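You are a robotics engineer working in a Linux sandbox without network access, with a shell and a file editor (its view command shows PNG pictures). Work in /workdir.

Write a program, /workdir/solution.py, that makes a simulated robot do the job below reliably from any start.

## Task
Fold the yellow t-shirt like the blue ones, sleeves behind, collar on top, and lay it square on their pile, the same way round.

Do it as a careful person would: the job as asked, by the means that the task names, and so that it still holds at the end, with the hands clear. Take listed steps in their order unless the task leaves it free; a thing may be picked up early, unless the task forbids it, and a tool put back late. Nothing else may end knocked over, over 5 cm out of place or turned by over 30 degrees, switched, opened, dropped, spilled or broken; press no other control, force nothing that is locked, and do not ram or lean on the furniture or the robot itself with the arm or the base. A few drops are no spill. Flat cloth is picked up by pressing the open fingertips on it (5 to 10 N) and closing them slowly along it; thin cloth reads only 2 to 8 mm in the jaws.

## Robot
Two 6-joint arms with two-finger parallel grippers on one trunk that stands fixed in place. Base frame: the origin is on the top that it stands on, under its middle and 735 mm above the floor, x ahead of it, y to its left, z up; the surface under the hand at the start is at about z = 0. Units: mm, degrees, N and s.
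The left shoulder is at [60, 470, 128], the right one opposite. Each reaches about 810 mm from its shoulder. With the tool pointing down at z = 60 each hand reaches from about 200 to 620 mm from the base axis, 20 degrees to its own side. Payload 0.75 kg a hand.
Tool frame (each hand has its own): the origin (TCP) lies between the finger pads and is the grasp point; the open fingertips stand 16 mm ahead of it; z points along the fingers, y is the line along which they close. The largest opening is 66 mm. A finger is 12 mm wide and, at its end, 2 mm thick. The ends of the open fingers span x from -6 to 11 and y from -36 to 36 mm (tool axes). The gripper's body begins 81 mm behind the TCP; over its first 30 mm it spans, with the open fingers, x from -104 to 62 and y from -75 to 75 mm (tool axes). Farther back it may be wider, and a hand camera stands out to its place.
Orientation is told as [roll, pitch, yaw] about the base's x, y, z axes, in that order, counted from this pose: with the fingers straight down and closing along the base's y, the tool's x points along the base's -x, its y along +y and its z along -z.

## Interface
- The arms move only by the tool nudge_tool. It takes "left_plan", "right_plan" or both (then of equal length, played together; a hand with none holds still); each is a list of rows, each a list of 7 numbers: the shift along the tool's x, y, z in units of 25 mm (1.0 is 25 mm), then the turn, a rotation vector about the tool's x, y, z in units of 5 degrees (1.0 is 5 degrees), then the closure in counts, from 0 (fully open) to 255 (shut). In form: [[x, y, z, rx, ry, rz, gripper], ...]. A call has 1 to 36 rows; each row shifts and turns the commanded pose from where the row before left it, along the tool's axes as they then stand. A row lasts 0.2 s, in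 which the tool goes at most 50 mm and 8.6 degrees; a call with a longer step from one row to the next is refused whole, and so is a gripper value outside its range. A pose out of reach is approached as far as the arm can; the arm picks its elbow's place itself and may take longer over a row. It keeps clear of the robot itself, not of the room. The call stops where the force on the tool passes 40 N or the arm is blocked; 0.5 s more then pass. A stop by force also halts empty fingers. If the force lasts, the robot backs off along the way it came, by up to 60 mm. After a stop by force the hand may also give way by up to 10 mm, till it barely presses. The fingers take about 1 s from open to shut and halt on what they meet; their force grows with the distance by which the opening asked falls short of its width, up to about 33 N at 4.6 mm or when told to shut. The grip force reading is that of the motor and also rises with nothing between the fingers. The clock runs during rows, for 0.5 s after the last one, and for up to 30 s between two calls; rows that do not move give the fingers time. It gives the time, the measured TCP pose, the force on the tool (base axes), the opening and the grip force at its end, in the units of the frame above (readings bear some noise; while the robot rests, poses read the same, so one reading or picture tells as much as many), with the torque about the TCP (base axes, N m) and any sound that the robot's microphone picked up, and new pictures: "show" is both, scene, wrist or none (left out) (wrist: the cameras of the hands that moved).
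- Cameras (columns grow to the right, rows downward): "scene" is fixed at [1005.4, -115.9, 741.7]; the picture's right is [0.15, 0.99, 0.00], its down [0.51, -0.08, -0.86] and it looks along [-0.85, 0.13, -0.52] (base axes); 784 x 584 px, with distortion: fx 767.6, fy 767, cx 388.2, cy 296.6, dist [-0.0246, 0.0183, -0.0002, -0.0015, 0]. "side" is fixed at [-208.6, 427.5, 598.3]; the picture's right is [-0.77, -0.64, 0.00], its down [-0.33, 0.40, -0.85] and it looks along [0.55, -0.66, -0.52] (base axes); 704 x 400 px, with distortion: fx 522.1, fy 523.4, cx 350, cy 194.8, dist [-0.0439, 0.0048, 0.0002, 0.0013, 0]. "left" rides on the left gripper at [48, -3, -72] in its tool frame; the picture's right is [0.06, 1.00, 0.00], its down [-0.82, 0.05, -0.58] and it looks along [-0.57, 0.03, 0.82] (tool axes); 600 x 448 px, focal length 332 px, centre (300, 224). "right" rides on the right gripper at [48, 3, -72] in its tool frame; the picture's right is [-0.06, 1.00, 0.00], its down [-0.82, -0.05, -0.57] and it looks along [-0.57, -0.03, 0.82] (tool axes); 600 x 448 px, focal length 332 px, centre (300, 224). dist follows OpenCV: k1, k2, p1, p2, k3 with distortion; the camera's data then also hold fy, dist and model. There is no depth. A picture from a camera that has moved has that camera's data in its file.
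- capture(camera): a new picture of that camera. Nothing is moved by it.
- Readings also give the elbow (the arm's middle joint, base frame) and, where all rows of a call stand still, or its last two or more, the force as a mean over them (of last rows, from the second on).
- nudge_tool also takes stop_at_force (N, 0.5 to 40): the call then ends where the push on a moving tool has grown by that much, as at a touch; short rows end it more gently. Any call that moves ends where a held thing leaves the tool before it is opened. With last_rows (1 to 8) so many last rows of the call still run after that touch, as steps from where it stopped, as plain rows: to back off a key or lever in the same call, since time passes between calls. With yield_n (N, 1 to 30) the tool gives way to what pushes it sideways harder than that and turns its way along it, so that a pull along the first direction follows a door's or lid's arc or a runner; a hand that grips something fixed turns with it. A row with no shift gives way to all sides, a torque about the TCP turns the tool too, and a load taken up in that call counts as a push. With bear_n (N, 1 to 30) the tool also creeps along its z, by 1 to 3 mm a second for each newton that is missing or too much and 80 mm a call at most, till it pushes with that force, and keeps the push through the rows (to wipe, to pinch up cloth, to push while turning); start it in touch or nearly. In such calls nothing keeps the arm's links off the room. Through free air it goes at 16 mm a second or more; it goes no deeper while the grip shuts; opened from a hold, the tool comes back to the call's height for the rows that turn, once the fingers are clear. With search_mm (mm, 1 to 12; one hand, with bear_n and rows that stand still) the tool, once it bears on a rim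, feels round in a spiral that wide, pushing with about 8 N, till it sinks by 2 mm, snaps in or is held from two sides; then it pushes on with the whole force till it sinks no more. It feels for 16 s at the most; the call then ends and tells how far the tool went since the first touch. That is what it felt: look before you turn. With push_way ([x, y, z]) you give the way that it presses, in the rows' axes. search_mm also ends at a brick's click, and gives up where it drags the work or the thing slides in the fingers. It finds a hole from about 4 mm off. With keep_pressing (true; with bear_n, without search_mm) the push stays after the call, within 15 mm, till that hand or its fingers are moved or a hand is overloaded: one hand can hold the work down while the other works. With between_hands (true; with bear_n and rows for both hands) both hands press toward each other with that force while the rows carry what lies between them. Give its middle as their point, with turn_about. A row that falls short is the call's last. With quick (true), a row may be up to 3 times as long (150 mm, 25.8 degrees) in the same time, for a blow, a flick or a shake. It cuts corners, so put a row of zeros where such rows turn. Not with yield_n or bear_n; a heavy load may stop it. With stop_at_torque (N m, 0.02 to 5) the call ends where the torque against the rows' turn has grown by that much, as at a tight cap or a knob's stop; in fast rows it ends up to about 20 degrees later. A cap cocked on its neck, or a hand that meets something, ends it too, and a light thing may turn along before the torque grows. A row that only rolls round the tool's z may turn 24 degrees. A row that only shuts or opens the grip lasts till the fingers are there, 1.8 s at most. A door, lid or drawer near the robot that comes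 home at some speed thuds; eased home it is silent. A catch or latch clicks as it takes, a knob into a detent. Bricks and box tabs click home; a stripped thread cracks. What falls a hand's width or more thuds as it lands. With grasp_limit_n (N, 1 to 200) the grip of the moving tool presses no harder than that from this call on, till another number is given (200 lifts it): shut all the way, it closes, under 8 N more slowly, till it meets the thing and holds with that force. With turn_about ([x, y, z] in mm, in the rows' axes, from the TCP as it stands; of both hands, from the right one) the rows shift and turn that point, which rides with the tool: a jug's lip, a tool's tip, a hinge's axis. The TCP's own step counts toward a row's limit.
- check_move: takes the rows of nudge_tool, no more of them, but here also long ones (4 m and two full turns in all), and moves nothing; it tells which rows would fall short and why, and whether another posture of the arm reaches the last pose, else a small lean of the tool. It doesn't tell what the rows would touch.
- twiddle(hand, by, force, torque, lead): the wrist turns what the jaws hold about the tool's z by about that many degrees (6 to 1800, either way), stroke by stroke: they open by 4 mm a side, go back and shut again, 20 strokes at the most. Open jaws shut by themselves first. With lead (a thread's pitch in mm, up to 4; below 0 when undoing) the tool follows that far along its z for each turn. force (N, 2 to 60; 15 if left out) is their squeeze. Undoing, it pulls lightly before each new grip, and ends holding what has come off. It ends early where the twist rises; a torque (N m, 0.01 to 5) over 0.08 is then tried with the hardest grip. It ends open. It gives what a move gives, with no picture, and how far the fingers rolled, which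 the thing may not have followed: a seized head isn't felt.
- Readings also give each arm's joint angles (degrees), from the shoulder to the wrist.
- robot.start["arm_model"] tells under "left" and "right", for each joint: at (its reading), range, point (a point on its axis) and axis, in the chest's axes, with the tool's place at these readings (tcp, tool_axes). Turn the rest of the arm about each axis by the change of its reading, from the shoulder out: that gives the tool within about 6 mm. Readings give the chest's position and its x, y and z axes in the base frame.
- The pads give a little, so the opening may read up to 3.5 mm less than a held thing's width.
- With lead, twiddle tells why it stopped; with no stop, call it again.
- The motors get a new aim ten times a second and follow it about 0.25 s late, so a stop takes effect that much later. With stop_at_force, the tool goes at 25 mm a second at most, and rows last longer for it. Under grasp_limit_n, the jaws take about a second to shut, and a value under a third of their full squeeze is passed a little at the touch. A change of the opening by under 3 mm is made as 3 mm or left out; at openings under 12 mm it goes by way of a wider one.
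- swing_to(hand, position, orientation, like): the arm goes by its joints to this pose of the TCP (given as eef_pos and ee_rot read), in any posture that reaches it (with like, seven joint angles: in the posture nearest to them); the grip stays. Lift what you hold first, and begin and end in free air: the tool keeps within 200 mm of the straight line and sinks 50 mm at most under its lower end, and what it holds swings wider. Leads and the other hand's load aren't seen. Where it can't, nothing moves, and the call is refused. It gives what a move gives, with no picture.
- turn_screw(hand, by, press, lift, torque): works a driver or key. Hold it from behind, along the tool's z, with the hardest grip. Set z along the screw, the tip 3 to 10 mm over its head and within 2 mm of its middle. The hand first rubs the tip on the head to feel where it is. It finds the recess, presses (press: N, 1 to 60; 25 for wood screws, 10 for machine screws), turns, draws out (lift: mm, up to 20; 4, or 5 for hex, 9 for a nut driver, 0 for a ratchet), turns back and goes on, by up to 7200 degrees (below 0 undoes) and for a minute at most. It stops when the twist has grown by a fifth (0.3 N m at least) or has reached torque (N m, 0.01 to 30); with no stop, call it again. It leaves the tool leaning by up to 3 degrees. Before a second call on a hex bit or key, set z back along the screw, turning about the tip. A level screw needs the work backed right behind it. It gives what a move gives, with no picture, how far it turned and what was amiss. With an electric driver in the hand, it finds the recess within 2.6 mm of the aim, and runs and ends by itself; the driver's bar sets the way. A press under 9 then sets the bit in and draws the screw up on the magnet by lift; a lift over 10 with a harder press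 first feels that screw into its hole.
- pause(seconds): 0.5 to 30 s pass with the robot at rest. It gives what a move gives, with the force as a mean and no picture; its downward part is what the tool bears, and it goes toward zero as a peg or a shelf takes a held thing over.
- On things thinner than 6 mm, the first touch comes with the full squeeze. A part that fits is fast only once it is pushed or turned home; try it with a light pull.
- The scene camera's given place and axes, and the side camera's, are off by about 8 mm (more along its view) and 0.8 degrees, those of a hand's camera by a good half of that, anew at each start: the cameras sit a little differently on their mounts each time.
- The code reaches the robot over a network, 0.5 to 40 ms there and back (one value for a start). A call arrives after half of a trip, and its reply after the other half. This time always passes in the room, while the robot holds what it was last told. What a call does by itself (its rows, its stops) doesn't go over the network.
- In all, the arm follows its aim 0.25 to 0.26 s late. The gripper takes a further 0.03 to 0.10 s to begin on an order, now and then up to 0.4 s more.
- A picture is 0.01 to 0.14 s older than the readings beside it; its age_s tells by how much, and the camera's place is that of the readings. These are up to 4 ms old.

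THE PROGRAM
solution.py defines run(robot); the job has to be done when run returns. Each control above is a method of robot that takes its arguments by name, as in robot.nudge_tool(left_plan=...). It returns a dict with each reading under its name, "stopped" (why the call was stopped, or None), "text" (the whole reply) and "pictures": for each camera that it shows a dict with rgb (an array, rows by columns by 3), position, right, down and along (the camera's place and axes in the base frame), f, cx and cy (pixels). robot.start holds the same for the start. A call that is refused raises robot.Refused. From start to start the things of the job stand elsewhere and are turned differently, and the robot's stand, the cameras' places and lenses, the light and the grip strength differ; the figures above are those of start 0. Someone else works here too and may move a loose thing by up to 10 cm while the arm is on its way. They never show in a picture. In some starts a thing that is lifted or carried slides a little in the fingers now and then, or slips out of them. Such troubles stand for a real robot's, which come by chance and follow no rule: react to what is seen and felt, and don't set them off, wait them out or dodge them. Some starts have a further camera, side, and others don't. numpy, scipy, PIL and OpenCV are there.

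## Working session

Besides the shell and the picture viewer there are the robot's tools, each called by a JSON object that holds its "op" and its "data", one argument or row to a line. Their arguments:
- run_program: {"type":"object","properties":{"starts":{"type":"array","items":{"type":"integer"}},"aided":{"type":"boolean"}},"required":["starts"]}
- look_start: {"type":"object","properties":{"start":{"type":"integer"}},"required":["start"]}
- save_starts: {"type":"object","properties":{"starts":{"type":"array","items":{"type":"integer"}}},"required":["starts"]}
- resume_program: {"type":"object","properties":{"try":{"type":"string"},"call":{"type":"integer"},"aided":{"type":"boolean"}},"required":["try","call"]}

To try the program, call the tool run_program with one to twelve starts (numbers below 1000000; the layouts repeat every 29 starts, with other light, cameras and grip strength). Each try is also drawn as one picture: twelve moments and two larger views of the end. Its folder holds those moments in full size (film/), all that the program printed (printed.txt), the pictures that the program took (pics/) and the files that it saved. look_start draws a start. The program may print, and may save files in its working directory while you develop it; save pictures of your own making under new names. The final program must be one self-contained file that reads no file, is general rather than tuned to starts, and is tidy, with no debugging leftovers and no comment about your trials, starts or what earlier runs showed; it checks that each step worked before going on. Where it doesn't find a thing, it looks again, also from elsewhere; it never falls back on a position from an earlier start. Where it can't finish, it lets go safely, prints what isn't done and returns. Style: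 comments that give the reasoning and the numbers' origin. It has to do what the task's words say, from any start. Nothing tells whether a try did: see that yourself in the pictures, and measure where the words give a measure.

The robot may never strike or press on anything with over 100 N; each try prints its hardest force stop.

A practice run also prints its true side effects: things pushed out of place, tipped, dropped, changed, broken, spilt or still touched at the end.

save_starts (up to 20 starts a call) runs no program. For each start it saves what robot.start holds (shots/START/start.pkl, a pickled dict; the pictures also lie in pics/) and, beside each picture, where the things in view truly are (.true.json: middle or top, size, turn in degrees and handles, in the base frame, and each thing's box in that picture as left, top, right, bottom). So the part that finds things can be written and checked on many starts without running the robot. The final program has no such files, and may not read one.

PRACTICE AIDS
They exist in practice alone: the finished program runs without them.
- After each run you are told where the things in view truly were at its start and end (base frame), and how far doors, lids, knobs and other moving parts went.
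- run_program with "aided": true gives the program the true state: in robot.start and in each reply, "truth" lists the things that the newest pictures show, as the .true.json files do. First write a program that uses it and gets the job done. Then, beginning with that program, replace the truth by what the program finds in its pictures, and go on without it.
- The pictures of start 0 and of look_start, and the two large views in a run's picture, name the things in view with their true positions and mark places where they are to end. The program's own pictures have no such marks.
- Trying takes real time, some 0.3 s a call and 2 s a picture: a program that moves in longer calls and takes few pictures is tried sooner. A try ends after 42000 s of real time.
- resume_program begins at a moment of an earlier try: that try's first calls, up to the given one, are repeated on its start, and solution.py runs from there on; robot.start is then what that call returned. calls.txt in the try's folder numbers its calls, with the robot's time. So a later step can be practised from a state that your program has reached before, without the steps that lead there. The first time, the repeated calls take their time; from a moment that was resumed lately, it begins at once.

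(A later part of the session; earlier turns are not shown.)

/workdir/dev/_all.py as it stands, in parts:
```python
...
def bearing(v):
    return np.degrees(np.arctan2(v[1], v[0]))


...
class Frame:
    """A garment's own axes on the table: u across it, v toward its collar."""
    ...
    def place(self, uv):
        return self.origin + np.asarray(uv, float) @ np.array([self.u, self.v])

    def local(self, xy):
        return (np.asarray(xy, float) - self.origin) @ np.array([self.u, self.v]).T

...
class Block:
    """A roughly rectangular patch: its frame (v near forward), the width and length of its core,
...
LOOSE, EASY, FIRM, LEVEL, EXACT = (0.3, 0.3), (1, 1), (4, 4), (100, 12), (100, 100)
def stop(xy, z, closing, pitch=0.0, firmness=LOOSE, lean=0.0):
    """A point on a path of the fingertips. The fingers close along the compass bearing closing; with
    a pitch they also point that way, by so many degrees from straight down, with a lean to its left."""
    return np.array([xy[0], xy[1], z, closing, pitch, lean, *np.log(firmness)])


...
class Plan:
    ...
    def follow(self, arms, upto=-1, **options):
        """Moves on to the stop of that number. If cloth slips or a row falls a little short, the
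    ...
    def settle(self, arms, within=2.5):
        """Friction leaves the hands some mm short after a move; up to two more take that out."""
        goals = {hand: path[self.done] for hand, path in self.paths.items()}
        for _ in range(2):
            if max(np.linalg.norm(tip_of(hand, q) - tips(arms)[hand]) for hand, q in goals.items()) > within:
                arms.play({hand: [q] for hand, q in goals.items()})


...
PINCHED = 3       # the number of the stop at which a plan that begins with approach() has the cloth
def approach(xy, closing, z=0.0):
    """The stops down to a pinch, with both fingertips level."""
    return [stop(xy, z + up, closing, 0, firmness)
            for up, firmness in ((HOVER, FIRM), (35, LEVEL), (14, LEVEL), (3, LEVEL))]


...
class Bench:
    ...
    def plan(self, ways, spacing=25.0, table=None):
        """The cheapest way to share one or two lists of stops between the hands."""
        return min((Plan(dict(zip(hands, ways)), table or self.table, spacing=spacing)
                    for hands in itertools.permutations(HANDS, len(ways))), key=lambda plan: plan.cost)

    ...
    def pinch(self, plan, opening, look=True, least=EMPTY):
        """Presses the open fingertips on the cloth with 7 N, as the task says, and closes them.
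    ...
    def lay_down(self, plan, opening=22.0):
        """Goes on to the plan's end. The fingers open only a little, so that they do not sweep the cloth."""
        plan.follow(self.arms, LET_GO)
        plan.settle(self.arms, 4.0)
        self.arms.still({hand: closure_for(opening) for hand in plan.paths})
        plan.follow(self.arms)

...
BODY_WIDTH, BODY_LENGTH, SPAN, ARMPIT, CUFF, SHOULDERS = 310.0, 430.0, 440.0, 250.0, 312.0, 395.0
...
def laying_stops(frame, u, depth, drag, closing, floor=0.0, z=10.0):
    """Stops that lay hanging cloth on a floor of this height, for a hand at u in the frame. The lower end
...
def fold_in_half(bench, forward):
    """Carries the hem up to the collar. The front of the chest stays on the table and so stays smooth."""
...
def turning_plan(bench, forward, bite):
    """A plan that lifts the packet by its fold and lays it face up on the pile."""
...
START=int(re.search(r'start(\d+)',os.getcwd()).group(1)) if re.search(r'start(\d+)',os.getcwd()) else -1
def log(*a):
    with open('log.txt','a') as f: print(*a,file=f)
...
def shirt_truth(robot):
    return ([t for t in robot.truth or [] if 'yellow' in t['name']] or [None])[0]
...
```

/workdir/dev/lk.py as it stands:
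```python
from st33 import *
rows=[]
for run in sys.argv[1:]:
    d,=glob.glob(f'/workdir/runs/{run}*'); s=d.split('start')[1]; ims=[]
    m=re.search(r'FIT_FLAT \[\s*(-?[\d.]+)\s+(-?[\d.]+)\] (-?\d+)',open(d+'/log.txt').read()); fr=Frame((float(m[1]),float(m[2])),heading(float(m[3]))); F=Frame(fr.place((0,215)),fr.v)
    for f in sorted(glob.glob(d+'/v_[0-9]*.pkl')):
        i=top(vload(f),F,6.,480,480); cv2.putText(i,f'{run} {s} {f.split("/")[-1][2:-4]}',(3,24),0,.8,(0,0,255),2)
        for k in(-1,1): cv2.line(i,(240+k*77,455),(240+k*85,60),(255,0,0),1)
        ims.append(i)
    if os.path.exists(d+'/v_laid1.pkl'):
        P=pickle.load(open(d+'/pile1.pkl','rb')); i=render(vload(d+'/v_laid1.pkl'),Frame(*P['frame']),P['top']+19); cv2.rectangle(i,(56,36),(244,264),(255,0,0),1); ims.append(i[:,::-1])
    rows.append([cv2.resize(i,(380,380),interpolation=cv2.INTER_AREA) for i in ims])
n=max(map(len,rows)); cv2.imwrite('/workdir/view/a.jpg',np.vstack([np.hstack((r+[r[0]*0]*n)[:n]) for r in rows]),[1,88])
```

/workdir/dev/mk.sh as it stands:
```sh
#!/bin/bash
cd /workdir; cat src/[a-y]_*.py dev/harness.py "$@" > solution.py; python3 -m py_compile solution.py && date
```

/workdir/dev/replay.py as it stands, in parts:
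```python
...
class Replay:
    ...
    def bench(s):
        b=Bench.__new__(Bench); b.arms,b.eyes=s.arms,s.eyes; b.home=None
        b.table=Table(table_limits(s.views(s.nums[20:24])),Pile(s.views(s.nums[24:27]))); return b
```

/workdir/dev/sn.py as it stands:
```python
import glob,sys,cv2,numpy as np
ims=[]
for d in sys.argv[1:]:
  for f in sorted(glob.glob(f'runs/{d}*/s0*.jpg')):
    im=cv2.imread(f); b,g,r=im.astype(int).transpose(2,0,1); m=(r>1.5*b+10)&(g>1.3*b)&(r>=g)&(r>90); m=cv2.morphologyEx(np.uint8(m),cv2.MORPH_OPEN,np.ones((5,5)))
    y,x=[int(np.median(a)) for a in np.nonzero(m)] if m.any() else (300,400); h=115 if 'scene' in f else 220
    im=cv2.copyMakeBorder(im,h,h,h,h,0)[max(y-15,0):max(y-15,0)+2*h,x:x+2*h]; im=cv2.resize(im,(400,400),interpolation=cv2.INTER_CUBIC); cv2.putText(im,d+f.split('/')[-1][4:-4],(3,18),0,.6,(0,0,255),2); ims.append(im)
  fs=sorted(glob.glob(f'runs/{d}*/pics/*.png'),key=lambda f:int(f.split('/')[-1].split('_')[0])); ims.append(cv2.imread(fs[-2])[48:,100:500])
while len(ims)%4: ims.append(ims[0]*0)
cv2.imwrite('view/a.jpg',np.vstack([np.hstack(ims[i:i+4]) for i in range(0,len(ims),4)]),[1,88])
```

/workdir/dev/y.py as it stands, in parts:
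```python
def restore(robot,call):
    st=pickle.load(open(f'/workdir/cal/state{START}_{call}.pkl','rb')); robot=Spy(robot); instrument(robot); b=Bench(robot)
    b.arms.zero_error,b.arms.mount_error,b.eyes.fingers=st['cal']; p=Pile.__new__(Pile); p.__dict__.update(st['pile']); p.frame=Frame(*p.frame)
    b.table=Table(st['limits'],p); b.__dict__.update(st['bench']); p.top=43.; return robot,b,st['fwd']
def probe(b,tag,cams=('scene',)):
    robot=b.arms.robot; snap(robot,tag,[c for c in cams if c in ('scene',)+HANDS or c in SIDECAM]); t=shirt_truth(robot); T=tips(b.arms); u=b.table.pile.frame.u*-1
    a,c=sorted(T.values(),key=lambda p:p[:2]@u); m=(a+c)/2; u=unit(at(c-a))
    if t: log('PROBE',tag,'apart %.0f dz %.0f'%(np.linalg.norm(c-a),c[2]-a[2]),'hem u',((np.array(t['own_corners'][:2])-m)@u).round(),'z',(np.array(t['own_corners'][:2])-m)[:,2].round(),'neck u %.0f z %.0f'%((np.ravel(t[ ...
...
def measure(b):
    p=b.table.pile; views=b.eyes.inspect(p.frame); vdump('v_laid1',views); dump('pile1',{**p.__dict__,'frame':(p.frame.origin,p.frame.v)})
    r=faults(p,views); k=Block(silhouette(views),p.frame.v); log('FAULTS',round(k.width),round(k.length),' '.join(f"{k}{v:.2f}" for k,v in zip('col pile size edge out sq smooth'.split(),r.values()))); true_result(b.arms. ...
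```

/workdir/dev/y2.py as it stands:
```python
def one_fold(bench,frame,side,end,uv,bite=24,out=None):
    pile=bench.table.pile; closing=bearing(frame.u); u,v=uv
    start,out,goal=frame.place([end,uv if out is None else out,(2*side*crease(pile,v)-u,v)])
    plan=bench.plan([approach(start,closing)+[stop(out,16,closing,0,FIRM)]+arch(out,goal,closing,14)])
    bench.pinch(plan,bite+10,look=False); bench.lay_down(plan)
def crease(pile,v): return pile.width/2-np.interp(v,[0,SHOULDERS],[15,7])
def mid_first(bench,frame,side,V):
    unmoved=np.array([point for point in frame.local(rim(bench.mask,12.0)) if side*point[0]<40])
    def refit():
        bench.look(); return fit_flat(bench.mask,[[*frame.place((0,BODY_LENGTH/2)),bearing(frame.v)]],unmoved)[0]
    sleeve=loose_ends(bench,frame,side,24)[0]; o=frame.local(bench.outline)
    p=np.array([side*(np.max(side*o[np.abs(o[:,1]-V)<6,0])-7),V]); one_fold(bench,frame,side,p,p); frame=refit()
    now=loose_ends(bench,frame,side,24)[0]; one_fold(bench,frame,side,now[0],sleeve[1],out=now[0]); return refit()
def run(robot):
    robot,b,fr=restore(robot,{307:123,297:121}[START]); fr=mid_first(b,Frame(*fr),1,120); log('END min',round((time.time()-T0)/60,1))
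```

View /workdir/view/a.jpg

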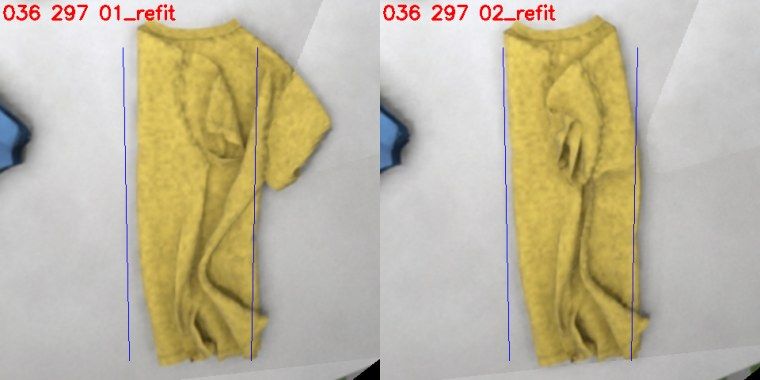

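```bash
cd /workdir; cat > dev/y3.py <<'E'
def hems(b,tag,fr):
    t=shirt_truth(b.arms.robot); k=Block(b.mask,fr.v); log('HEMS',tag,k.frame.local(np.array(t['own_corners'])[:2,:2]).round().tolist(),'neck',k.frame.local(np.ravel(t['neck'])[:2]).round())
def finish(b,fr):
    hems(b,'strip',fr); fold_in_half(b,fr.v); hems(b,'packet',fr); flip(b,fr.v)
def flip(b,fwd):
    arms=b.arms; plan=turning_plan(b,fwd,32); b.pinch(plan,48,look=False)
    plan.follow(arms,PINCHED+3); plan.settle(arms); probe(b,'over'); b.lay_down(plan,28.); measure(b)
def crease(pile,v): return pile.width/2-np.interp(v,[0,SHOULDERS],[20,0])
def run(robot):
    robot,b,fr=restore(robot,{307:123,297:121}[START]); finish(b,mid_first(b,Frame(*fr),1,65))
E
bash dev/mk.sh dev/y.py dev/y2.py dev/y3.py
```

```text
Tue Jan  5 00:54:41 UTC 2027
```

{"op": "resume_program", "data": {
  "try": "033_start297",
  "call": 121,
  "aided": true
}}

```text
start 297: the program ran to its end; ended at 346 s after 76 calls; force stops 0; side effects: none; picture: runs/037_start297/film.png
truly, at the start (base frame, mm): yellow t-shirt middle [220.0, 141.0, 31.0], its own corners (two of the hem, then the upper outer ends) [[188.0, 130.0, 8.0], [213.0, 123.0, 1.0], [275.0, 52.0, 1.0], [196.0, 241.0, 2.0]], the middle of its top edge [264.0, 156.0, 2.0], 22% lying open; folded blue t-shirt middle [162.0, -197.0, 31.0], turned -69.0 degrees; folded blue t-shirt middle [165.0, -198.0, 10.0], turned -70.0 degrees
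truly, at the end (base frame, mm): yellow t-shirt middle [137.0, -223.0, 55.0], its own corners (two of the hem, then the upper outer ends) [[192.0, -101.0, 59.0], [243.0, -237.0, 48.0], [146.0, -212.0, 56.0], [156.0, -202.0, 46.0]], the middle of its top edge [256.0, -210.0, 43.0], 28% lying open; folded blue t-shirt middle [162.0, -199.0, 31.0], turned -69.0 degrees; folded blue t-shirt middle [165.0, -199.0, 10.0], turned -70.0 degrees
```

```bash
cd /workdir; grep -v "^  c" runs/037*/log.txt | cut -c1-260 | grep "HEMS\|PROBE\|FAULTS\|TRUTH\|END\|TROUBLE\|PINCH"; cd dev; python3 lk.py 037
```

```text
LOOSE_ENDS [[[195.0, 312.0], [195.0, 312.0]], [[143.0, 22.0], [143.0, 22.0]]] (0.0s)
PINCH l w2.3 tip[552. 154.   1.] tilt[-16.   0.] el68
LOOSE_ENDS [[[179.0, 308.0], [192.0, 310.0]]] (0.0s)
PINCH l w4.1 tip[352. 264.   1.] tilt[-0. -0.] el117
HEMS strip [[21.0, -200.0], [-15.0, -196.0]] neck [ -6. 206.]
PINCH r w2.4 tip[535. -34.   9.] tilt[-35.  -0.] el66 l w2.8 tip[573.  38.   2.] tilt[35. -1.] el30
HEMS packet [[24.0, 92.0], [-8.0, 78.0]] neck [ -7. 102.]
PINCH r w8.7 tip[318.  56.  12.] tilt[-35.   0.] el90 l w7.8 tip[355. 136.   5.] tilt[24. -1.] el105
PROBE over apart 102 dz -2 hem u [ 58. -75.] z [-181. -168.] neck u -50 z -182 lean {'l': -37, 'r': 8}
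FAULTS 195 208 col1.00 pile0.00 size0.73 edge0.80 out1.13 sq0.39 smooth1.48
TRUTH in pile frame {'corners': [[-80, 63, 59], [-89, -107, 55], [84, -125, 68], [112, 77, 49]], 'own_corners': [[-80, 63, 59], [64, 62, 48], [6, -19, 56], [0, -6, 46]], 'neck': [[43, 83, 43]], 'centre': [[13, -31, 55]]} {'top_z': 81.0, 'lies_open': 0.28}
END min 11.9
```

View /workdir/view/a.jpg

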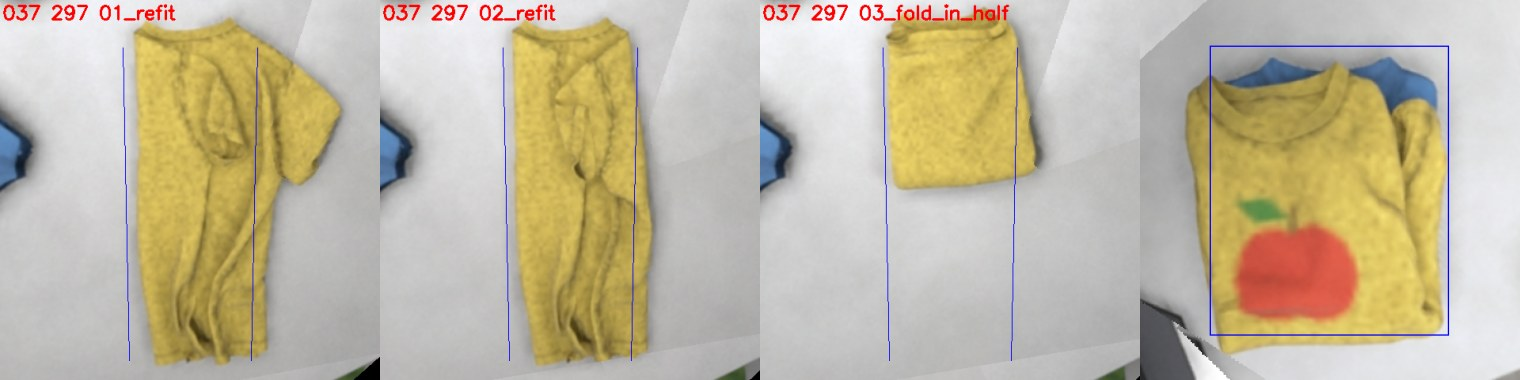

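```bash
cd /workdir; for r in 008 009 010 011 012 013 014 015 016 017 018 019 020 021; do d=$(ls -d runs/${r}_* | head -1); echo "=== $d"; grep -n -A3 "^def \(stack\|turn_\|turning\|flip\|carry\|place\|lay_on\|put\|transfer\)" $d/solution.py | cut -c1-190 | head -12; done; for r in 012 013 015 016 017 018; do d=$(ls -d runs/${r}_* | head -1); echo "=== $d"; tac $d/solution.py | sed '/^def run/q' | tac | cut -c1-230 | head -12; done
```

```text
=== runs/008_start0
45:def turn_between(a, b):
46-    """Rotation vector (degrees, in a's axes) that takes the frame a to b."""
47-    return Rotation.from_matrix(a.T @ b).as_rotvec(degrees=True)
48-
--
333:def places(cell):
334-    cell = np.asarray(cell, float)
335-    return np.stack([cell[..., 1] * CELL + MAP_X[0], cell[..., 0] * CELL + MAP_Y[0]], -1)
336-
--
551:def carry(arms, tips, axes=None, step=40.0, **options):
552-    """Takes fingertips together along lists of places, the tools keeping their axes or
=== runs/009_start1
45:def turn_between(a, b):
46-    """Rotation vector (degrees, in a's axes) that takes the frame a to b."""
47-    return Rotation.from_matrix(a.T @ b).as_rotvec(degrees=True)
48-
--
333:def places(cell):
334-    cell = np.asarray(cell, float)
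335-    return np.stack([cell[..., 1] * CELL + MAP_X[0], cell[..., 0] * CELL + MAP_Y[0]], -1)
336-
--
551:def carry(arms, tips, axes=None, step=40.0, **options):
552-    """Takes fingertips together along lists of places, the tools keeping their axes or
=== runs/010_start0
46:def turn_between(a, b):
47-    """Rotation vector (degrees, in a's axes) that takes the frame a to b."""
48-    return Rotation.from_matrix(a.T @ b).as_rotvec(degrees=True)
49-
--
340:def places(cell):
341-    cell = np.asarray(cell, float)
342-    return np.stack([cell[..., 1] * CELL + MAP_X[0], cell[..., 0] * CELL + MAP_Y[0]], -1)
343-
=== runs/011_start0
47:def turn_between(a, b):
48-    """Rotation vector (degrees, in a's axes) that takes the frame a to b."""
49-    return Rotation.from_matrix(a.T @ b).as_rotvec(degrees=True)
50-
--
341:def places(cell):
342-    cell = np.asarray(cell, float)
343-    return np.stack([cell[..., 1] * CELL + MAP_X[0], cell[..., 0] * CELL + MAP_Y[0]], -1)
344-
=== runs/012_start4
47:def turn_between(a, b):
48-    """Rotation vector (degrees, in a's axes) that takes the frame a to b."""
49-    return Rotation.from_matrix(a.T @ b).as_rotvec(degrees=True)
50-
--
341:def places(cell):
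342-    cell = np.asarray(cell, float)
343-    return np.stack([cell[..., 1] * CELL + MAP_X[0], cell[..., 0] * CELL + MAP_Y[0]], -1)
344-
=== runs/013_start19
47:def turn_between(a, b):
48-    """Rotation vector (degrees, in a's axes) that takes the frame a to b."""
49-    return Rotation.from_matrix(a.T @ b).as_rotvec(degrees=True)
50-
--
341:def places(cell):
342-    cell = np.asarray(cell, float)
343-    return np.stack([cell[..., 1] * CELL + MAP_X[0], cell[..., 0] * CELL + MAP_Y[0]], -1)
344-
=== runs/014_start0
47:def turn_between(a, b):
48-    """Rotation vector (degrees, in a's axes) that takes the frame a to b."""
49-    return Rotation.from_matrix(a.T @ b).as_rotvec(degrees=True)
50-
--
341:def places(cell):
342-    cell = np.asarray(cell, float)
343-    return np.stack([cell[..., 1] * CELL + MAP_X[0], cell[..., 0] * CELL + MAP_Y[0]], -1)
344-
=== runs/015_start19
47:def turn_between(a, b):
48-    """Rotation vector (degrees, in a's axes) that takes the frame a to b."""
49-    return Rotation.from_matrix(a.T @ b).as_rotvec(degrees=True)
50-
--
341:def places(cell):
342-    cell = np.asarray(cell, float)
343-    return np.stack([cell[..., 1] * CELL + MAP_X[0], cell[..., 0] * CELL + MAP_Y[0]], -1)
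344-
=== runs/016_start4
47:def turn_between(a, b):
48-    """Rotation vector (degrees, in a's axes) that takes the frame a to b."""
49-    return Rotation.from_matrix(a.T @ b).as_rotvec(degrees=True)
50-
--
341:def places(cell):
342-    cell = np.asarray(cell, float)
343-    return np.stack([cell[..., 1] * CELL + MAP_X[0], cell[..., 0] * CELL + MAP_Y[0]], -1)
344-
=== runs/017_start4
47:def turn_between(a, b):
48-    """Rotation vector (degrees, in a's axes) that takes the frame a to b."""
49-    return Rotation.from_matrix(a.T @ b).as_rotvec(degrees=True)
50-
--
341:def places(cell):
342-    cell = np.asarray(cell, float)
343-    return np.stack([cell[..., 1] * CELL + MAP_X[0], cell[..., 0] * CELL + MAP_Y[0]], -1)
344-
=== runs/018_start19
47:def turn_between(a, b):
48-    """Rotation vector (degrees, in a's axes) that takes the frame a to b."""
49-    return Rotation.from_matrix(a.T @ b).as_rotvec(degrees=True)
50-
--
341:def places(cell):
342-    cell = np.asarray(cell, float)
343-    return np.stack([cell[..., 1] * CELL + MAP_X[0], cell[..., 0] * CELL + MAP_Y[0]], -1)
344-
=== runs/019_start0
47:def turn_between(a, b):
48-    """Rotation vector (degrees, in a's axes) that takes the frame a to b."""
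49-    return Rotation.from_matrix(a.T @ b).as_rotvec(degrees=True)
50-
--
344:def places(cell):
345-    cell = np.asarray(cell, float)
346-    return np.stack([cell[..., 1] * CELL + MAP_X[0], cell[..., 0] * CELL + MAP_Y[0]], -1)
347-
--
1283:def turn_over(bench, forward):
1284-    """Lifts the packet by the corners of its fold and lays it down face up, where the drag to the
=== runs/020_start0
47:def turn_between(a, b):
48-    """Rotation vector (degrees, in a's axes) that takes the frame a to b."""
49-    return Rotation.from_matrix(a.T @ b).as_rotvec(degrees=True)
50-
--
344:def places(cell):
345-    cell = np.asarray(cell, float)
346-    return np.stack([cell[..., 1] * CELL + MAP_X[0], cell[..., 0] * CELL + MAP_Y[0]], -1)
347-
--
1283:def turning_plan(bench, packet, bite):
1284-    """Lifts the packet by the corners of its fold and lays it face up on the pile. Returns the plan and the opening."""
=== runs/021_start0
47:def turn_between(a, b):
48-    """Rotation vector (degrees, in a's axes) that takes the frame a to b."""
49-    return Rotation.from_matrix(a.T @ b).as_rotvec(degrees=True)
50-
--
344:def places(cell):
345-    cell = np.asarray(cell, float)
346-    return np.stack([cell[..., 1] * CELL + MAP_X[0], cell[..., 0] * CELL + MAP_Y[0]], -1)
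347-
--
1283:def turning_plan(bench, packet, bite):
1284-    """Lifts the packet by the corners of its fold and lays it face up on the pile. Returns the plan and the opening."""
=== runs/012_start4
def run(robot):
    robot,arms,eyes=setup(robot)
    try: job(robot,arms,eyes)
    except Exception: log(traceback.format_exc())
=== runs/013_start19
def run(robot):
    robot,arms,eyes=setup(robot)
    try: job(robot,arms,eyes)
    except Exception: log(traceback.format_exc())
=== runs/015_start19
def run(robot):
    robot,arms,eyes=setup(robot)
    try: job(robot,arms,eyes)
    except Exception: log(traceback.format_exc())
=== runs/016_start4
def run(robot):
    robot,arms,eyes=setup(robot)
    try: job(robot,arms,eyes)
    except Exception: log(traceback.format_exc())
=== runs/017_start4
def run(robot):
    robot,arms,eyes=setup(robot)
    try: job(robot,arms,eyes)
    except Exception: log(traceback.format_exc())
=== runs/018_start19
def run(robot):
    robot,arms,eyes=setup(robot)
    try: job(robot,arms,eyes)
    except Exception: log(traceback.format_exc())
```

```bash
cd /workdir; cat > dev/y4.py <<'E'
def open_plan(bench,forward,bite,inset=22):
    pile,packet=bench.table.pile,Block(bench.mask,forward)
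    frame,depth=packet.frame,packet.reach[[1,3]].sum(); o=packet.outline; grips=[]
    for side in (-1,1):
        u=side*(np.max(side*o[np.abs(o[:,1]-packet.reach[3]+45)<10,0])-inset)
        grips.append((u,o[np.abs(o[:,0]-u)<6,1].max()))
    grips=np.array(grips); top=grips[:,1].mean(); grips[:,1]=top-(bite-10)/2; log('GRIPS',grips,packet.reach)
    half,closing=np.ptp(grips[:,0])/2+5,bearing(frame.v)
    spot=Frame(pile.frame.place((0,(pile.length+depth)/4-23-(packet.reach[3]-top))),-pile.frame.v)
    high,ways=pile.top+depth+20,[]
    for side,xy in zip((-1,1),frame.place(grips)):
        ways.append(approach(xy,closing,2)+[stop(xy-45*frame.v,100,closing,0,EASY),stop(xy-0.7*depth*frame.v,high,closing)]+laying_stops(spot,side*half,depth-10,DRAG,closing,pile.top,22))
    return bench.plan(ways,30.0)
DRAG=25
def flip2(b,fwd,bite=36):
    arms=b.arms; plan=open_plan(b,fwd,bite); b.pinch(plan,bite+16,look=False); probe(b,'pinched',('scene','left','right'))
    plan.follow(arms,PINCHED+3); plan.settle(arms); probe(b,'over'); b.lay_down(plan,28.); measure(b)
def run(robot):
    robot,b,fwd=restore(robot,214); flip2(b,fwd)
E
bash dev/mk.sh dev/y.py dev/y4.py
```

```text
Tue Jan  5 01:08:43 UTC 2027
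```

{"op": "resume_program", "data": {
  "try": "033_start296",
  "call": 214,
  "aided": true
}}

```text
start 296: the program crashed; ended at 441 s after 25 calls; force stops 0; side effects: tee pile was pushed out of place; picture: runs/038_start296/film.png
truly, at the start (base frame, mm): yellow t-shirt middle [280.0, 38.0, 31.0], its own corners (two of the hem, then the upper outer ends) [[310.0, 54.0, 8.0], [284.0, 57.0, 1.0], [211.0, 116.0, 1.0], [319.0, -57.0, 2.0]], the middle of its top edge [239.0, 16.0, 2.0], 22% lying open; folded blue t-shirt middle [416.0, 303.0, 31.0], turned 93.0 degrees; folded blue t-shirt middle [413.0, 305.0, 10.0], turned 92.0 degrees
truly, at the end (base frame, mm): yellow t-shirt middle [260.0, 196.0, 61.0], its own corners (two of the hem, then the upper outer ends) [[186.0, 121.0, 62.0], [174.0, 146.0, 67.0], [292.0, 164.0, 60.0], [259.0, 198.0, 67.0]], the middle of its top edge [186.0, 214.0, 71.0], 26% lying open; folded blue t-shirt middle [244.0, 168.0, 31.0], turned 100.0 degrees; folded blue t-shirt middle [249.0, 165.0, 10.0], turned 100.0 degrees
Traceback (most recent call last):
  File "solution.py", line 1997, in run
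    robot,b,fwd=restore(robot,214); flip2(b,fwd)
                                    ~~~~~^^^^^^^
  File "solution.py", line 1995, in flip2
    plan.follow(arms,PINCHED+3); plan.settle(arms); probe(b,'over'); b.lay_down(plan,28.); measure(b)
                                                                                           ~~~~~~~^^^
  File "solution.py", line 1978, in measure
    r=faults(p,views); k=Block(silhouette(views),p.frame.v); log('FAULTS',round(k.width),round(k.length),' '.join(f"{k}{v:.2f}" for k,v in zip('col pile size edge out sq smooth'.split(),r.values()))); true_result(b.arms.robot); log('END min',round((time.time()-T0)/60,1))
  File "solution.py", line 1760, in faults
    raise Trouble("the shirt does not lie face up on the pile")
<run_path>.Trouble: the shirt does not lie face up on the pile
```

```bash
cd /workdir; grep -v "^  c" runs/038*/log.txt | cut -c1-260 | grep "GRIPS\|PLAN\|PROBE\|FAULTS\|TRUTH\|END\|TROUBLE\|PINCH"; python3 dev/sn.py 038
```

```text
GRIPS [[-58.   92. ]
PLAN 79 {'left': array([510.,  46.]), 'right': array([519., -72.])}
PINCH r w2.3 tip[522. -66.   7.] tilt[25.  1.] el53 l w4.1 tip[516.  39.   6.] tilt[-25.   1.] el54
PROBE pinched apart 105 dz 1 hem u [27. -4.] z [3. 4.] neck u -13 z -5 lean {'l': 25, 'r': -25}
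PROBE over apart 128 dz -1 hem u [ 58. -40.] z [  0. -32.] neck u -74 z -26 lean {'l': 7, 'r': -30}
```

View /workdir/view/a.jpg

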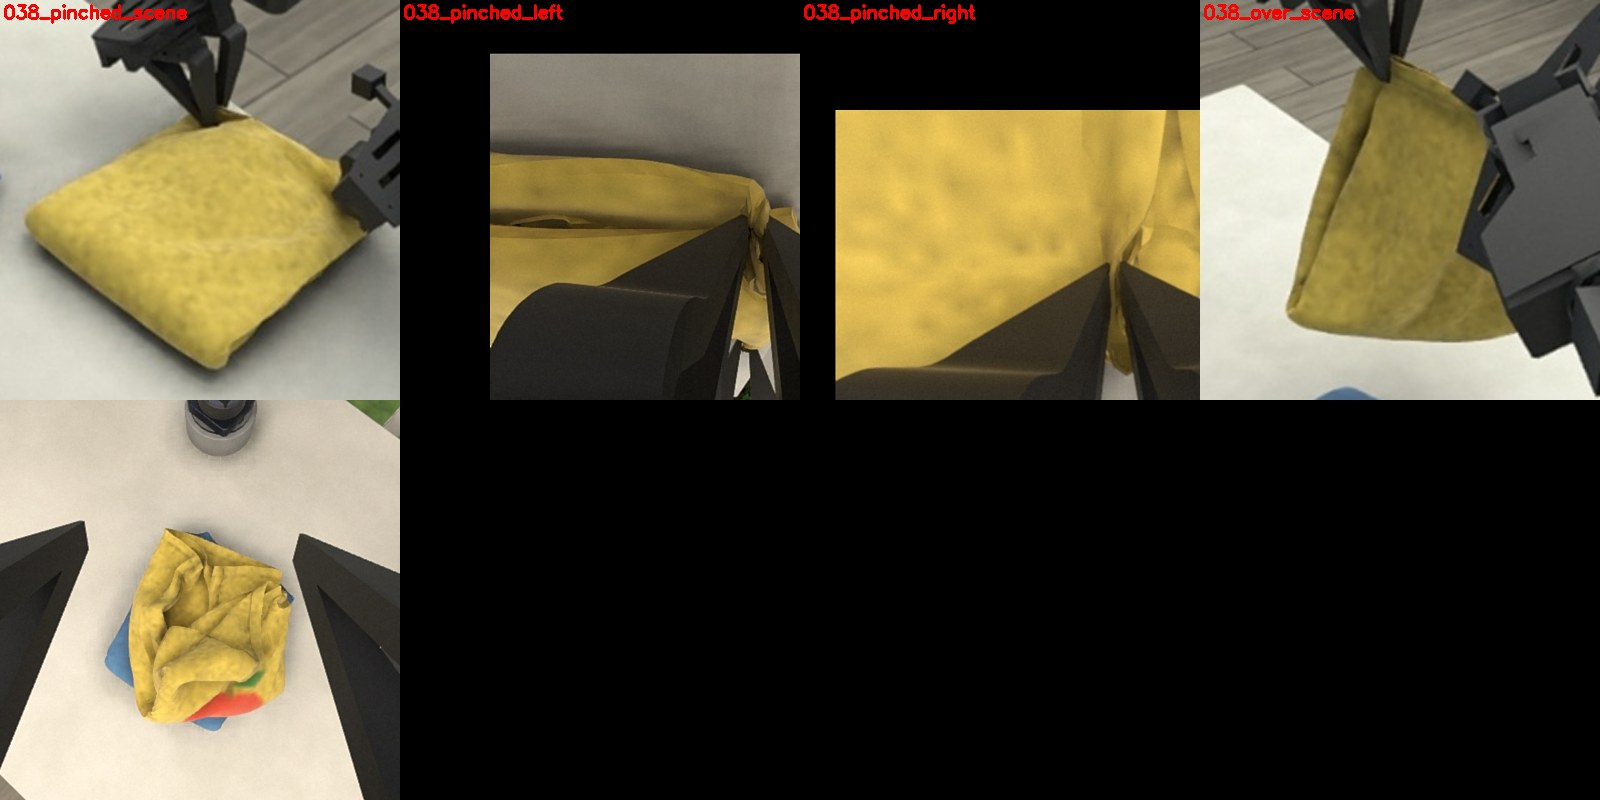

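```bash
cd /workdir; cat src/[a-y]_*.py > solution.py; cmp solution.py solution_v9.py && echo same; wc -l src/*.py; cat src/e_spread.py
```

```text
same
  341 src/a_arm.py
  269 src/b_see.py
  111 src/c_move.py
  296 src/d_grip.py
  327 src/e_spread.py
  145 src/f_fold.py
  217 src/g_pile.py
  176 src/h_run.py
 1882 total


# --------------------------------------------------------- opening the shirt
# The shirt is opened as a person does it: hung up by two points, drawn taut and laid down
# again. Hung by its sleeves it lets the hem fall free; hung by the hem's corners it is flat.

# Sizes of this shirt when it lies flat (origin: middle of the hem).
BODY_WIDTH, BODY_LENGTH, SPAN, ARMPIT, CUFF, SHOULDERS = 310.0, 430.0, 440.0, 250.0, 312.0, 395.0
MIDDLE = np.array([330.0, 0.0])       # where both hands reach well
SLANTS = np.arange(-50, 51, 10)       # degrees from the x axis at which the shirt may be laid


def densely(corners, spacing=15.0):
    """Points along a chain of straight lines."""
    return np.vstack([np.linspace(a, b, int(np.linalg.norm(np.subtract(b, a)) / spacing) + 2)
                      for a, b in zip(corners, corners[1:])])


def both_sides(points):
    return np.vstack([points, np.multiply(points, [-1, 1])])


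# The outline leaves out the sleeves, which may lie any way.
FLAT_OUTLINE = both_sides(np.vstack([densely([(0, 0), (BODY_WIDTH / 2, 0), (BODY_WIDTH / 2, ARMPIT - 40)]),
                                     densely([(125, SHOULDERS), (50, BODY_LENGTH), (0, BODY_LENGTH - 14)], 8.0)]))


def fit_flat(mask, starts, outline=FLAT_OUTLINE):
    """The frame in which the flat shirt's outline fits the patch best, and the mean miss (rms, mm).
    starts: guesses of the shirt's middle and the bearing of its collar."""
    distance, outline = signed_distance(mask), outline - [0, BODY_LENGTH / 2]

    def misses(change, start):
        pose = start + change
        return ndimage.map_coordinates(distance, cells(Frame(pose[:2], heading(pose[2])).place(outline)).T[::-1],
                                       order=1, mode="nearest")

    fits = [(least_squares(misses, np.zeros(3), loss="soft_l1", f_scale=5.0, x_scale=[10, 10, 3], max_nfev=40,
                           args=(start,)), start) for start in np.array(starts)]
    best, start = min(fits, key=lambda fit: fit[0].cost)
    pose = start + best.x
    centre = Frame(pose[:2], heading(pose[2]))
    return Frame(centre.place((0, -BODY_LENGTH / 2)), centre.v), np.sqrt(np.mean(best.fun ** 2))


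def reach_cost(hand, xy):
    """Upright fingers reach the table from 230 to 560 mm from the shoulder; leaning, to 700.
    The arm has to pass the pole on its way."""
    base = shoulder(hand)[:2]
    distance = np.linalg.norm(xy - base, axis=-1)
    nearest = base + (xy - base) * np.clip((base - xy) @ base / distance ** 2, 0, 1)[..., None]
    return ((short_of(distance, 260) / 25) ** 2 + (short_of(560, distance) / 45) ** 2
            + (short_of(680, distance) / 5) ** 2 + (short_of(np.linalg.norm(nearest, axis=-1), 90) / 8) ** 2)


def hand_at(frame, side):
    return "left" if side * frame.u[1] > 0 else "right"


def lay_spots(table, width, depth, directions, by_hem):
    """Places to lay the hanging shirt, with their costs, best first: frames whose origin is where the hands end
    up, and whose v runs along the cloth that trails behind them."""
    origins = np.stack(np.meshgrid(np.arange(60, 660, 10), np.arange(-300, 301, 15)), -1).reshape(-1, 1, 2)
    half = BODY_WIDTH / 2
    cloth = [(u, v) for u in np.linspace(-half, half, 7) for v in np.linspace(0, depth - 40, 8)]
    cloth += both_sides([(SPAN / 2, depth - 75), (SPAN / 2 - 20, depth - 160)] if by_hem else
                        [(width / 2, 0), (width / 2 - 30, 70)]).tolist()
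    spots = []
    for direction in directions:
        frame = Frame((0, 0), heading(direction))

        def laid(*points):
            return origins + frame.place(points)

        room = sample(table.room, laid(*cloth, (0, depth))).min(1)
        cost = (short_of(room, 45) / 25) ** 2 + (short_of(room, 12) / 3) ** 2
        cost += (short_of(table.inside(laid(*cloth)).min(1), 20) / 8) ** 2
        for side in (-1, 1):
            hand, held = hand_at(frame, side), laid((side * width / 2, 0), (side * width / 2, depth + 20))
            cost += reach_cost(hand, held) @ [1, 0.3] + (short_of(np.linalg.norm(held[:, 1], axis=1), 75) / 5) ** 2
            cost += (short_of(np.minimum(sample(table.room, held[:, 0]), table.inside(held[:, 0])), 60) / 20) ** 2
            if by_hem:
                # The folds: the hem is carried up, and each side is best taken by both hands.
                # The hem's edge comes to lie some 25 mm beyond the fingertips.
                strip = laid((side * 50, -18), (side * 50, depth - 35))
                cost += (reach_cost(hand, strip) + (short_of(free_room(strip), [60, 90]) / 5) ** 2).sum(1)
                cost += (short_of(free_room(laid((0, -25))[:, 0]), 30) / 5) ** 2
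                pair = laid((side * half, -5), (side * (SPAN / 2 - 15), depth - 135))
                cost += np.min([reach_cost(a, pair[:, 0]) + reach_cost(b, pair[:, 1])
                                for a, b in itertools.permutations(HANDS)], axis=0).clip(0, 12) / 2
            else:
                cost += reach_cost(hand, laid((side * half, depth - 60))[:, 0])
        start = laid((0, depth + 40))[:, 0]
        cost += (short_of(np.linalg.norm(start, axis=1), 80) / 10) ** 2 + (short_of(start[:, 0], 60) / 10) ** 2
        cost += (np.sin(np.radians(direction)) / 0.4) ** 2
        spots.append((cost.min(), Frame(origins[cost.argmin(), 0], frame.v)))
    return sorted(spots, key=lambda spot: spot[0])


def near_bearing(degrees, near, period=360.0):
    return near + (degrees - near + period / 2) % period - period / 2


def laying_stops(frame, u, depth, drag, closing, floor=0.0, z=10.0):
    """Stops that lay hanging cloth on a floor of this height, for a hand at u in the frame. The lower end
    touches down while the hand already moves along, and it goes farther than it sinks, so that the cloth
    is drawn out straight. closing: the hand's present closing direction; z: where it lets go."""
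    closing = near_bearing(bearing(frame.v), closing, 180)
    pitch = 35 * np.sign(heading(closing) @ frame.v)
    return [stop(frame.place((u, depth + drag)), floor + depth + 25, closing),
            stop(frame.place((u, depth + drag - 50)), floor + depth - 30, closing),
            stop(frame.place((u, 45)), floor + z + 30, closing, pitch, EASY)] + \
        withdrawal(frame.place((u, 0)), floor + z, closing, pitch, -15 * frame.v)


def edge_grips(corners, middle, bite, inset=15.0):
    """Pinches across the line between two corners, inset mm from its ends. The inner fingertip comes
    down on the cloth, bite mm from its edge, and the outer one beside it. Returns them and the opening."""
    along = unit(corners[1] - corners[0])
    inward = across(along) * np.sign(across(along) @ (middle - corners[0]))
    return [(corner + inset * way * along + (bite - 10) / 2 * inward, bearing(inward))
            for corner, way in zip(corners, (1, -1))], bite + 10


def tip_grips(ends, bite):
    """Pinches on two points that stick out, such as the sleeves. Returns them and the opening."""
    along = unit(ends[1] - ends[0])
    return [(end + (bite - 13) * way * along, bearing(along) + 90) for end, way in zip(ends, (1, -1))], 40.0


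class Laying:
    """How hanging cloth is to be laid: with its trailing end toward one of the directions."""

    def __init__(self, table, directions, by_hem):
        self.table, self.directions, self.by_hem = table, np.ravel(directions), by_hem
        self.depth = BODY_LENGTH - (15 if by_hem else 60)
        self.taut = BODY_WIDTH - 10 if by_hem else SPAN - 20

    def spots(self, width):
        return [spot for _, spot in lay_spots(self.table, width, self.depth, self.directions, self.by_hem)[:6]]

    def stops(self, width):
        """The best spot at which both hands can lay it, and their stops, if there is one."""
        for spot in self.spots(width):
            # The cloth is drawn along as far as both hands can begin ahead of it.
            for drag in (45, 35, 25, 15, 5, -10, -25, -60, -100, -140, -180):
                ways = {hand: laying_stops(spot, SIDE[hand] * np.sign(spot.u[1]) * width / 2, self.depth, drag, 0.0)
                        for hand in HANDS}
                if all(postures(hand, ways[hand][0], self.table, np.zeros((0, 4)))[1].min() < 20 for hand in HANDS):
                    break
            if Plan(ways, self.table).cost < IMPOSSIBLE:
                return spot, ways
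        return None, None


class SidewaysLaying(Laying):
    """The arms cannot cross. To turn the shirt round, they lay the hem straight ahead of the robot,
    with the rest of it away from the pile, and then change corners."""

    def __init__(self, table):
        super().__init__(table, -100 * np.sign(table.pile.frame.origin[1]), True)

    def spots(self, width):
        way = heading(self.directions[0])
        return [Frame(MIDDLE - [back, 0] - 25 * way, way) for back in (15, 0, 30)]


def hanging_plan(bench, grips, laying, ordered):
    """A plan that hangs the shirt up by two pinches. ordered: the first is the left hand's."""
    apart, plans = np.linalg.norm(grips[0][0] - grips[1][0]), []
    # The laying is planned along, so that the wrists start from a posture that allows it.
    spot, lay = laying.stops(laying.taut)
    for order in [grips] if ordered else itertools.permutations(grips):
        line = order[0][0] - order[1][0]
        if spot and line[1] > -0.4 * apart and apart > 90:       # else the arms would cross or the hands touch
            ways = {}
            for hand, (xy, closing) in zip(HANDS, order):
                closing = near_bearing(closing, bearing(-across(line)), 180)
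                ways[hand] = approach(xy, closing) + [stop(xy, 70, closing)] + [
                    stop(MIDDLE + [0, SIDE[hand] * width / 2], laying.depth + 30, 0)
                    for width in (min(apart, laying.taut), laying.taut)] + lay[hand]
            plans.append(Plan(ways, bench.table))
    return min(plans, key=lambda plan: plan.cost, default=None)


def hang_and_lay(bench, plan, laying):
    """Hangs the pinched shirt up, draws it taut and lays it down. Returns the frame that it was laid in."""
    arms = bench.arms
    plan.follow(arms, PINCHED + 2)
    width = pull_taut(arms, SPAN + 30) - 4
    spot, lay = laying.stops(width)
    if not spot:
        raise Trouble("there is no room to lay the shirt")
    ways = {hand: [stop(tip, tip[2], 0)] + lay[hand] for hand, tip in tips(arms).items()}
    bench.lay_down(Plan(ways, bench.table, {hand: arms.joints(hand) for hand in HANDS}), 30.0)
    return spot


def fetch(bench, bite):
    """Takes the shirt to the middle of the table with one hand. Lifted high, it falls open."""
    pile, centre = bench.table.pile, MAP_POINTS[bench.mask].mean(0)
    if bench.on_pile():
        # Pinched just below its collar, a packet comes undone.
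        covered = MAP_POINTS[signed_distance(bench.mask & pile.mask) < -25]
        chest = pile.frame.place((0, pile.length / 2 - 70))
        xy = min(covered, key=lambda xy: np.linalg.norm(xy - chest), default=centre)
        pinches = [(xy, closing, pile.height + (24 if bench.is_packet() else 10)) for closing in (0, 45, 90, 135)]
    else:
        edges = sorted(bench.outline[::20], key=lambda xy: np.linalg.norm(xy - MIDDLE))[:4]
        pinches = [(xy + (bite - 10) * unit(centre - xy), bearing(centre - xy), 0.0) for xy in edges]
    # It is laid across the table, toward the pile, and ends far enough from that for a hand to get between.
    side = np.sign(pile.frame.origin[1])
    end = np.array([MIDDLE[0] - 30, side * min(np.min(side * MAP_POINTS[pile.mask][:, 1]) - 130, 110)])
    start, high = end - [0, side * 220], BODY_LENGTH + 40
    plans = [bench.plan([approach(xy, closing, z)
                         + [stop(xy, z + 130, closing), stop((xy + 2 * start) / 3, high, closing),
                            stop(start, high, closing), stop(start, 300, closing)]
                         + withdrawal(end, 30, closing, 0, 0)], 40.0) for xy, closing, z in pinches]
    plan = min(plans, key=lambda plan: plan.cost)
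    bench.pinch(plan, bite + 20, look=not bench.on_pile())
    bench.lay_down(plan, 40.0)


def against(pile):
    """Turning the packet over turns its collar round, so it has to start out pointing against the pile's."""
    return 0 if pile.frame.v[0] < 0 else 180


def sleeve_end(outline, side):
    """The middle of a sleeve's outermost part, on an outline given in the flat shirt's frame."""
    upper = outline[outline[:, 1] > ARMPIT - 40]
    outermost = upper[side * upper[:, 0] > np.max(side * upper[:, 0]) - 18]
    return outermost[np.argmin(np.abs(outermost[:, 1] - outermost[:, 1].mean()))]


def find_hem(mask, spot):
    """The corners of the edge that is most like the hem, which is straight and as long as the body is wide, and by
    how many mm it misses that. The edge that the hands have just drawn straight does not count; the one that
    trailed is the likeliest."""
    outline = rim(mask, 4.0)
    back, ahead = outline - np.roll(outline, 8, axis=0), np.roll(outline, -8, axis=0) - outline
    bend = near_bearing(bearing(ahead.T) - bearing(back.T), 0)
    corners = np.flatnonzero((bend == ndimage.maximum_filter1d(bend, 15, mode="wrap")) & (bend > 40))
    edges = [(None, np.inf)]
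    for first, last in itertools.permutations(corners, 2):
        ends, edge = outline[[first, last]], np.roll(outline, -first, axis=0)[:(last - first) % len(outline)][6:-5]
        behind = spot.local(ends)[:, 1]
        if len(edge) > 30 and behind.max() > 70:
            bulge = np.abs((edge - edge[0]) @ across(unit(edge[-1] - edge[0]))).max()
            miss = np.hypot((np.linalg.norm(ends[1] - ends[0]) - 0.95 * BODY_WIDTH) / 3, bulge)
            edges.append((ends, miss / (1.7 if behind.min() > 150 else 1)))
    return min(edges, key=lambda edge: edge[1])


def holds(bench, flat, spot, bite):
    """Ways to take the shirt next, the most promising first: the pinches, their opening, the laying, and
    whether the hands are set. flat: its frame if it lies nearly flat. spot: where it was laid last."""
    table, outline, middle = bench.table, bench.outline, bench.outline.mean(0)
    forward = against(table.pile)
    by_hem, by_tips = Laying(table, SLANTS + forward, True), Laying(table, SLANTS + [[0], [180]], False)

    def corners(frame, *ways):
        return [outline[np.argmax(frame.local(outline) @ way)] for way in ways]

    if flat:
        # Only with this corner of the hem in the left hand does it come down face down and the right way round.
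        left = -heading(forward)[0] * (-1 if bench.face_up() else 1)
        hem = corners(flat, (left, -1.2), (-left, -1.2))
        yield *edge_grips(hem, middle, bite), by_hem, True
        yield *edge_grips(hem[::-1], middle, bite), SidewaysLaying(table), True
        yield *tip_grips(flat.place([sleeve_end(flat.local(outline), side) for side in (-1, 1)]), bite), by_tips, False
    elif spot and abs(spot.v[1]) > 0.9:
        # It was laid sideways, and the hands change corners.
        left = -np.sign(spot.u[1])
        yield *edge_grips(corners(spot, (left, -1.5), (-left, -1.5)), middle, bite), by_hem, True
    elif spot:
        # If it hung by its sleeves, the hem has fallen free.
        hem, miss = find_hem(bench.mask, spot)
        if miss < 12:
            hem = [outline[np.linalg.norm(outline - corner, axis=1).argmin()] for corner in hem]
            yield *edge_grips(hem, middle, bite), by_hem, False
    if spot:
        # What hung lowest is a sleeve or a corner of the hem. With the farther one of the two
        # held points it makes a better pair, and in a few such steps that pair is the sleeves.
        lowest, = corners(spot, (0, 1))
        held = max(corners(spot, (-1, -1), (1, -1)), key=lambda xy: np.linalg.norm(xy - lowest))
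        yield *tip_grips([lowest, held], bite), by_tips, False
    # Of a heap, the two points that lie farthest apart mostly are the sleeves.
    apart = np.linalg.norm(outline[:, None] - outline, axis=2)
    yield *tip_grips(outline[list(np.unravel_index(apart.argmax(), apart.shape))], bite), by_tips, False


def open_out(bench):
    """Lays the shirt flat and face down, with its collar against the pile's. Returns its frame."""
    spot, repeats, misses, shifts = None, 0, 0, 0
    for _ in range(24):
        bench.look()
        middle = MAP_POINTS[bench.mask].mean(0)
        frame, miss = fit_flat(bench.mask, [[*middle, direction] for direction in range(0, 360, 30)])
        # A shirt that is twisted stays so while it hangs by its hem; after some repeats it is opened afresh.
        flat = frame if miss < 14 and repeats % 4 < 3 else None
        if miss < 14 and not bench.face_up() and frame.v @ heading(against(bench.table.pile)) > 0.5:
            # A sleeve that lies far in has taken its shoulder under the chest. Each repeat lowers the demands.
            shortest = min(side * sleeve_end(frame.local(rim(bench.mask)), side)[0] for side in (-1, 1))
            if miss < 9.5 + 1.5 * repeats and shortest > SPAN / 2 - 48 - 6 * repeats:
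                return frame
        bite = 24 + 5 * (misses % 3)
        try:
            if shifts < 3 and make_room(bench):
                shifts += 1
                continue
            choices = () if bench.on_pile() or misses > 3 else holds(bench, flat, spot, bite)
            for grips, opening, laying, ordered in choices:
                plan = hanging_plan(bench, grips, laying, ordered)
                if plan and plan.cost < AWKWARD:
                    bench.pinch(plan, opening)
                    spot, repeats = None, repeats + (miss < 14)
                    spot = hang_and_lay(bench, plan, laying)
                    break
            else:
                spot = None
                fetch(bench, bite)
            misses = 0
        except Trouble:
            bench.let_go()
            misses += 1
    raise Trouble("the shirt could not be laid flat")
```

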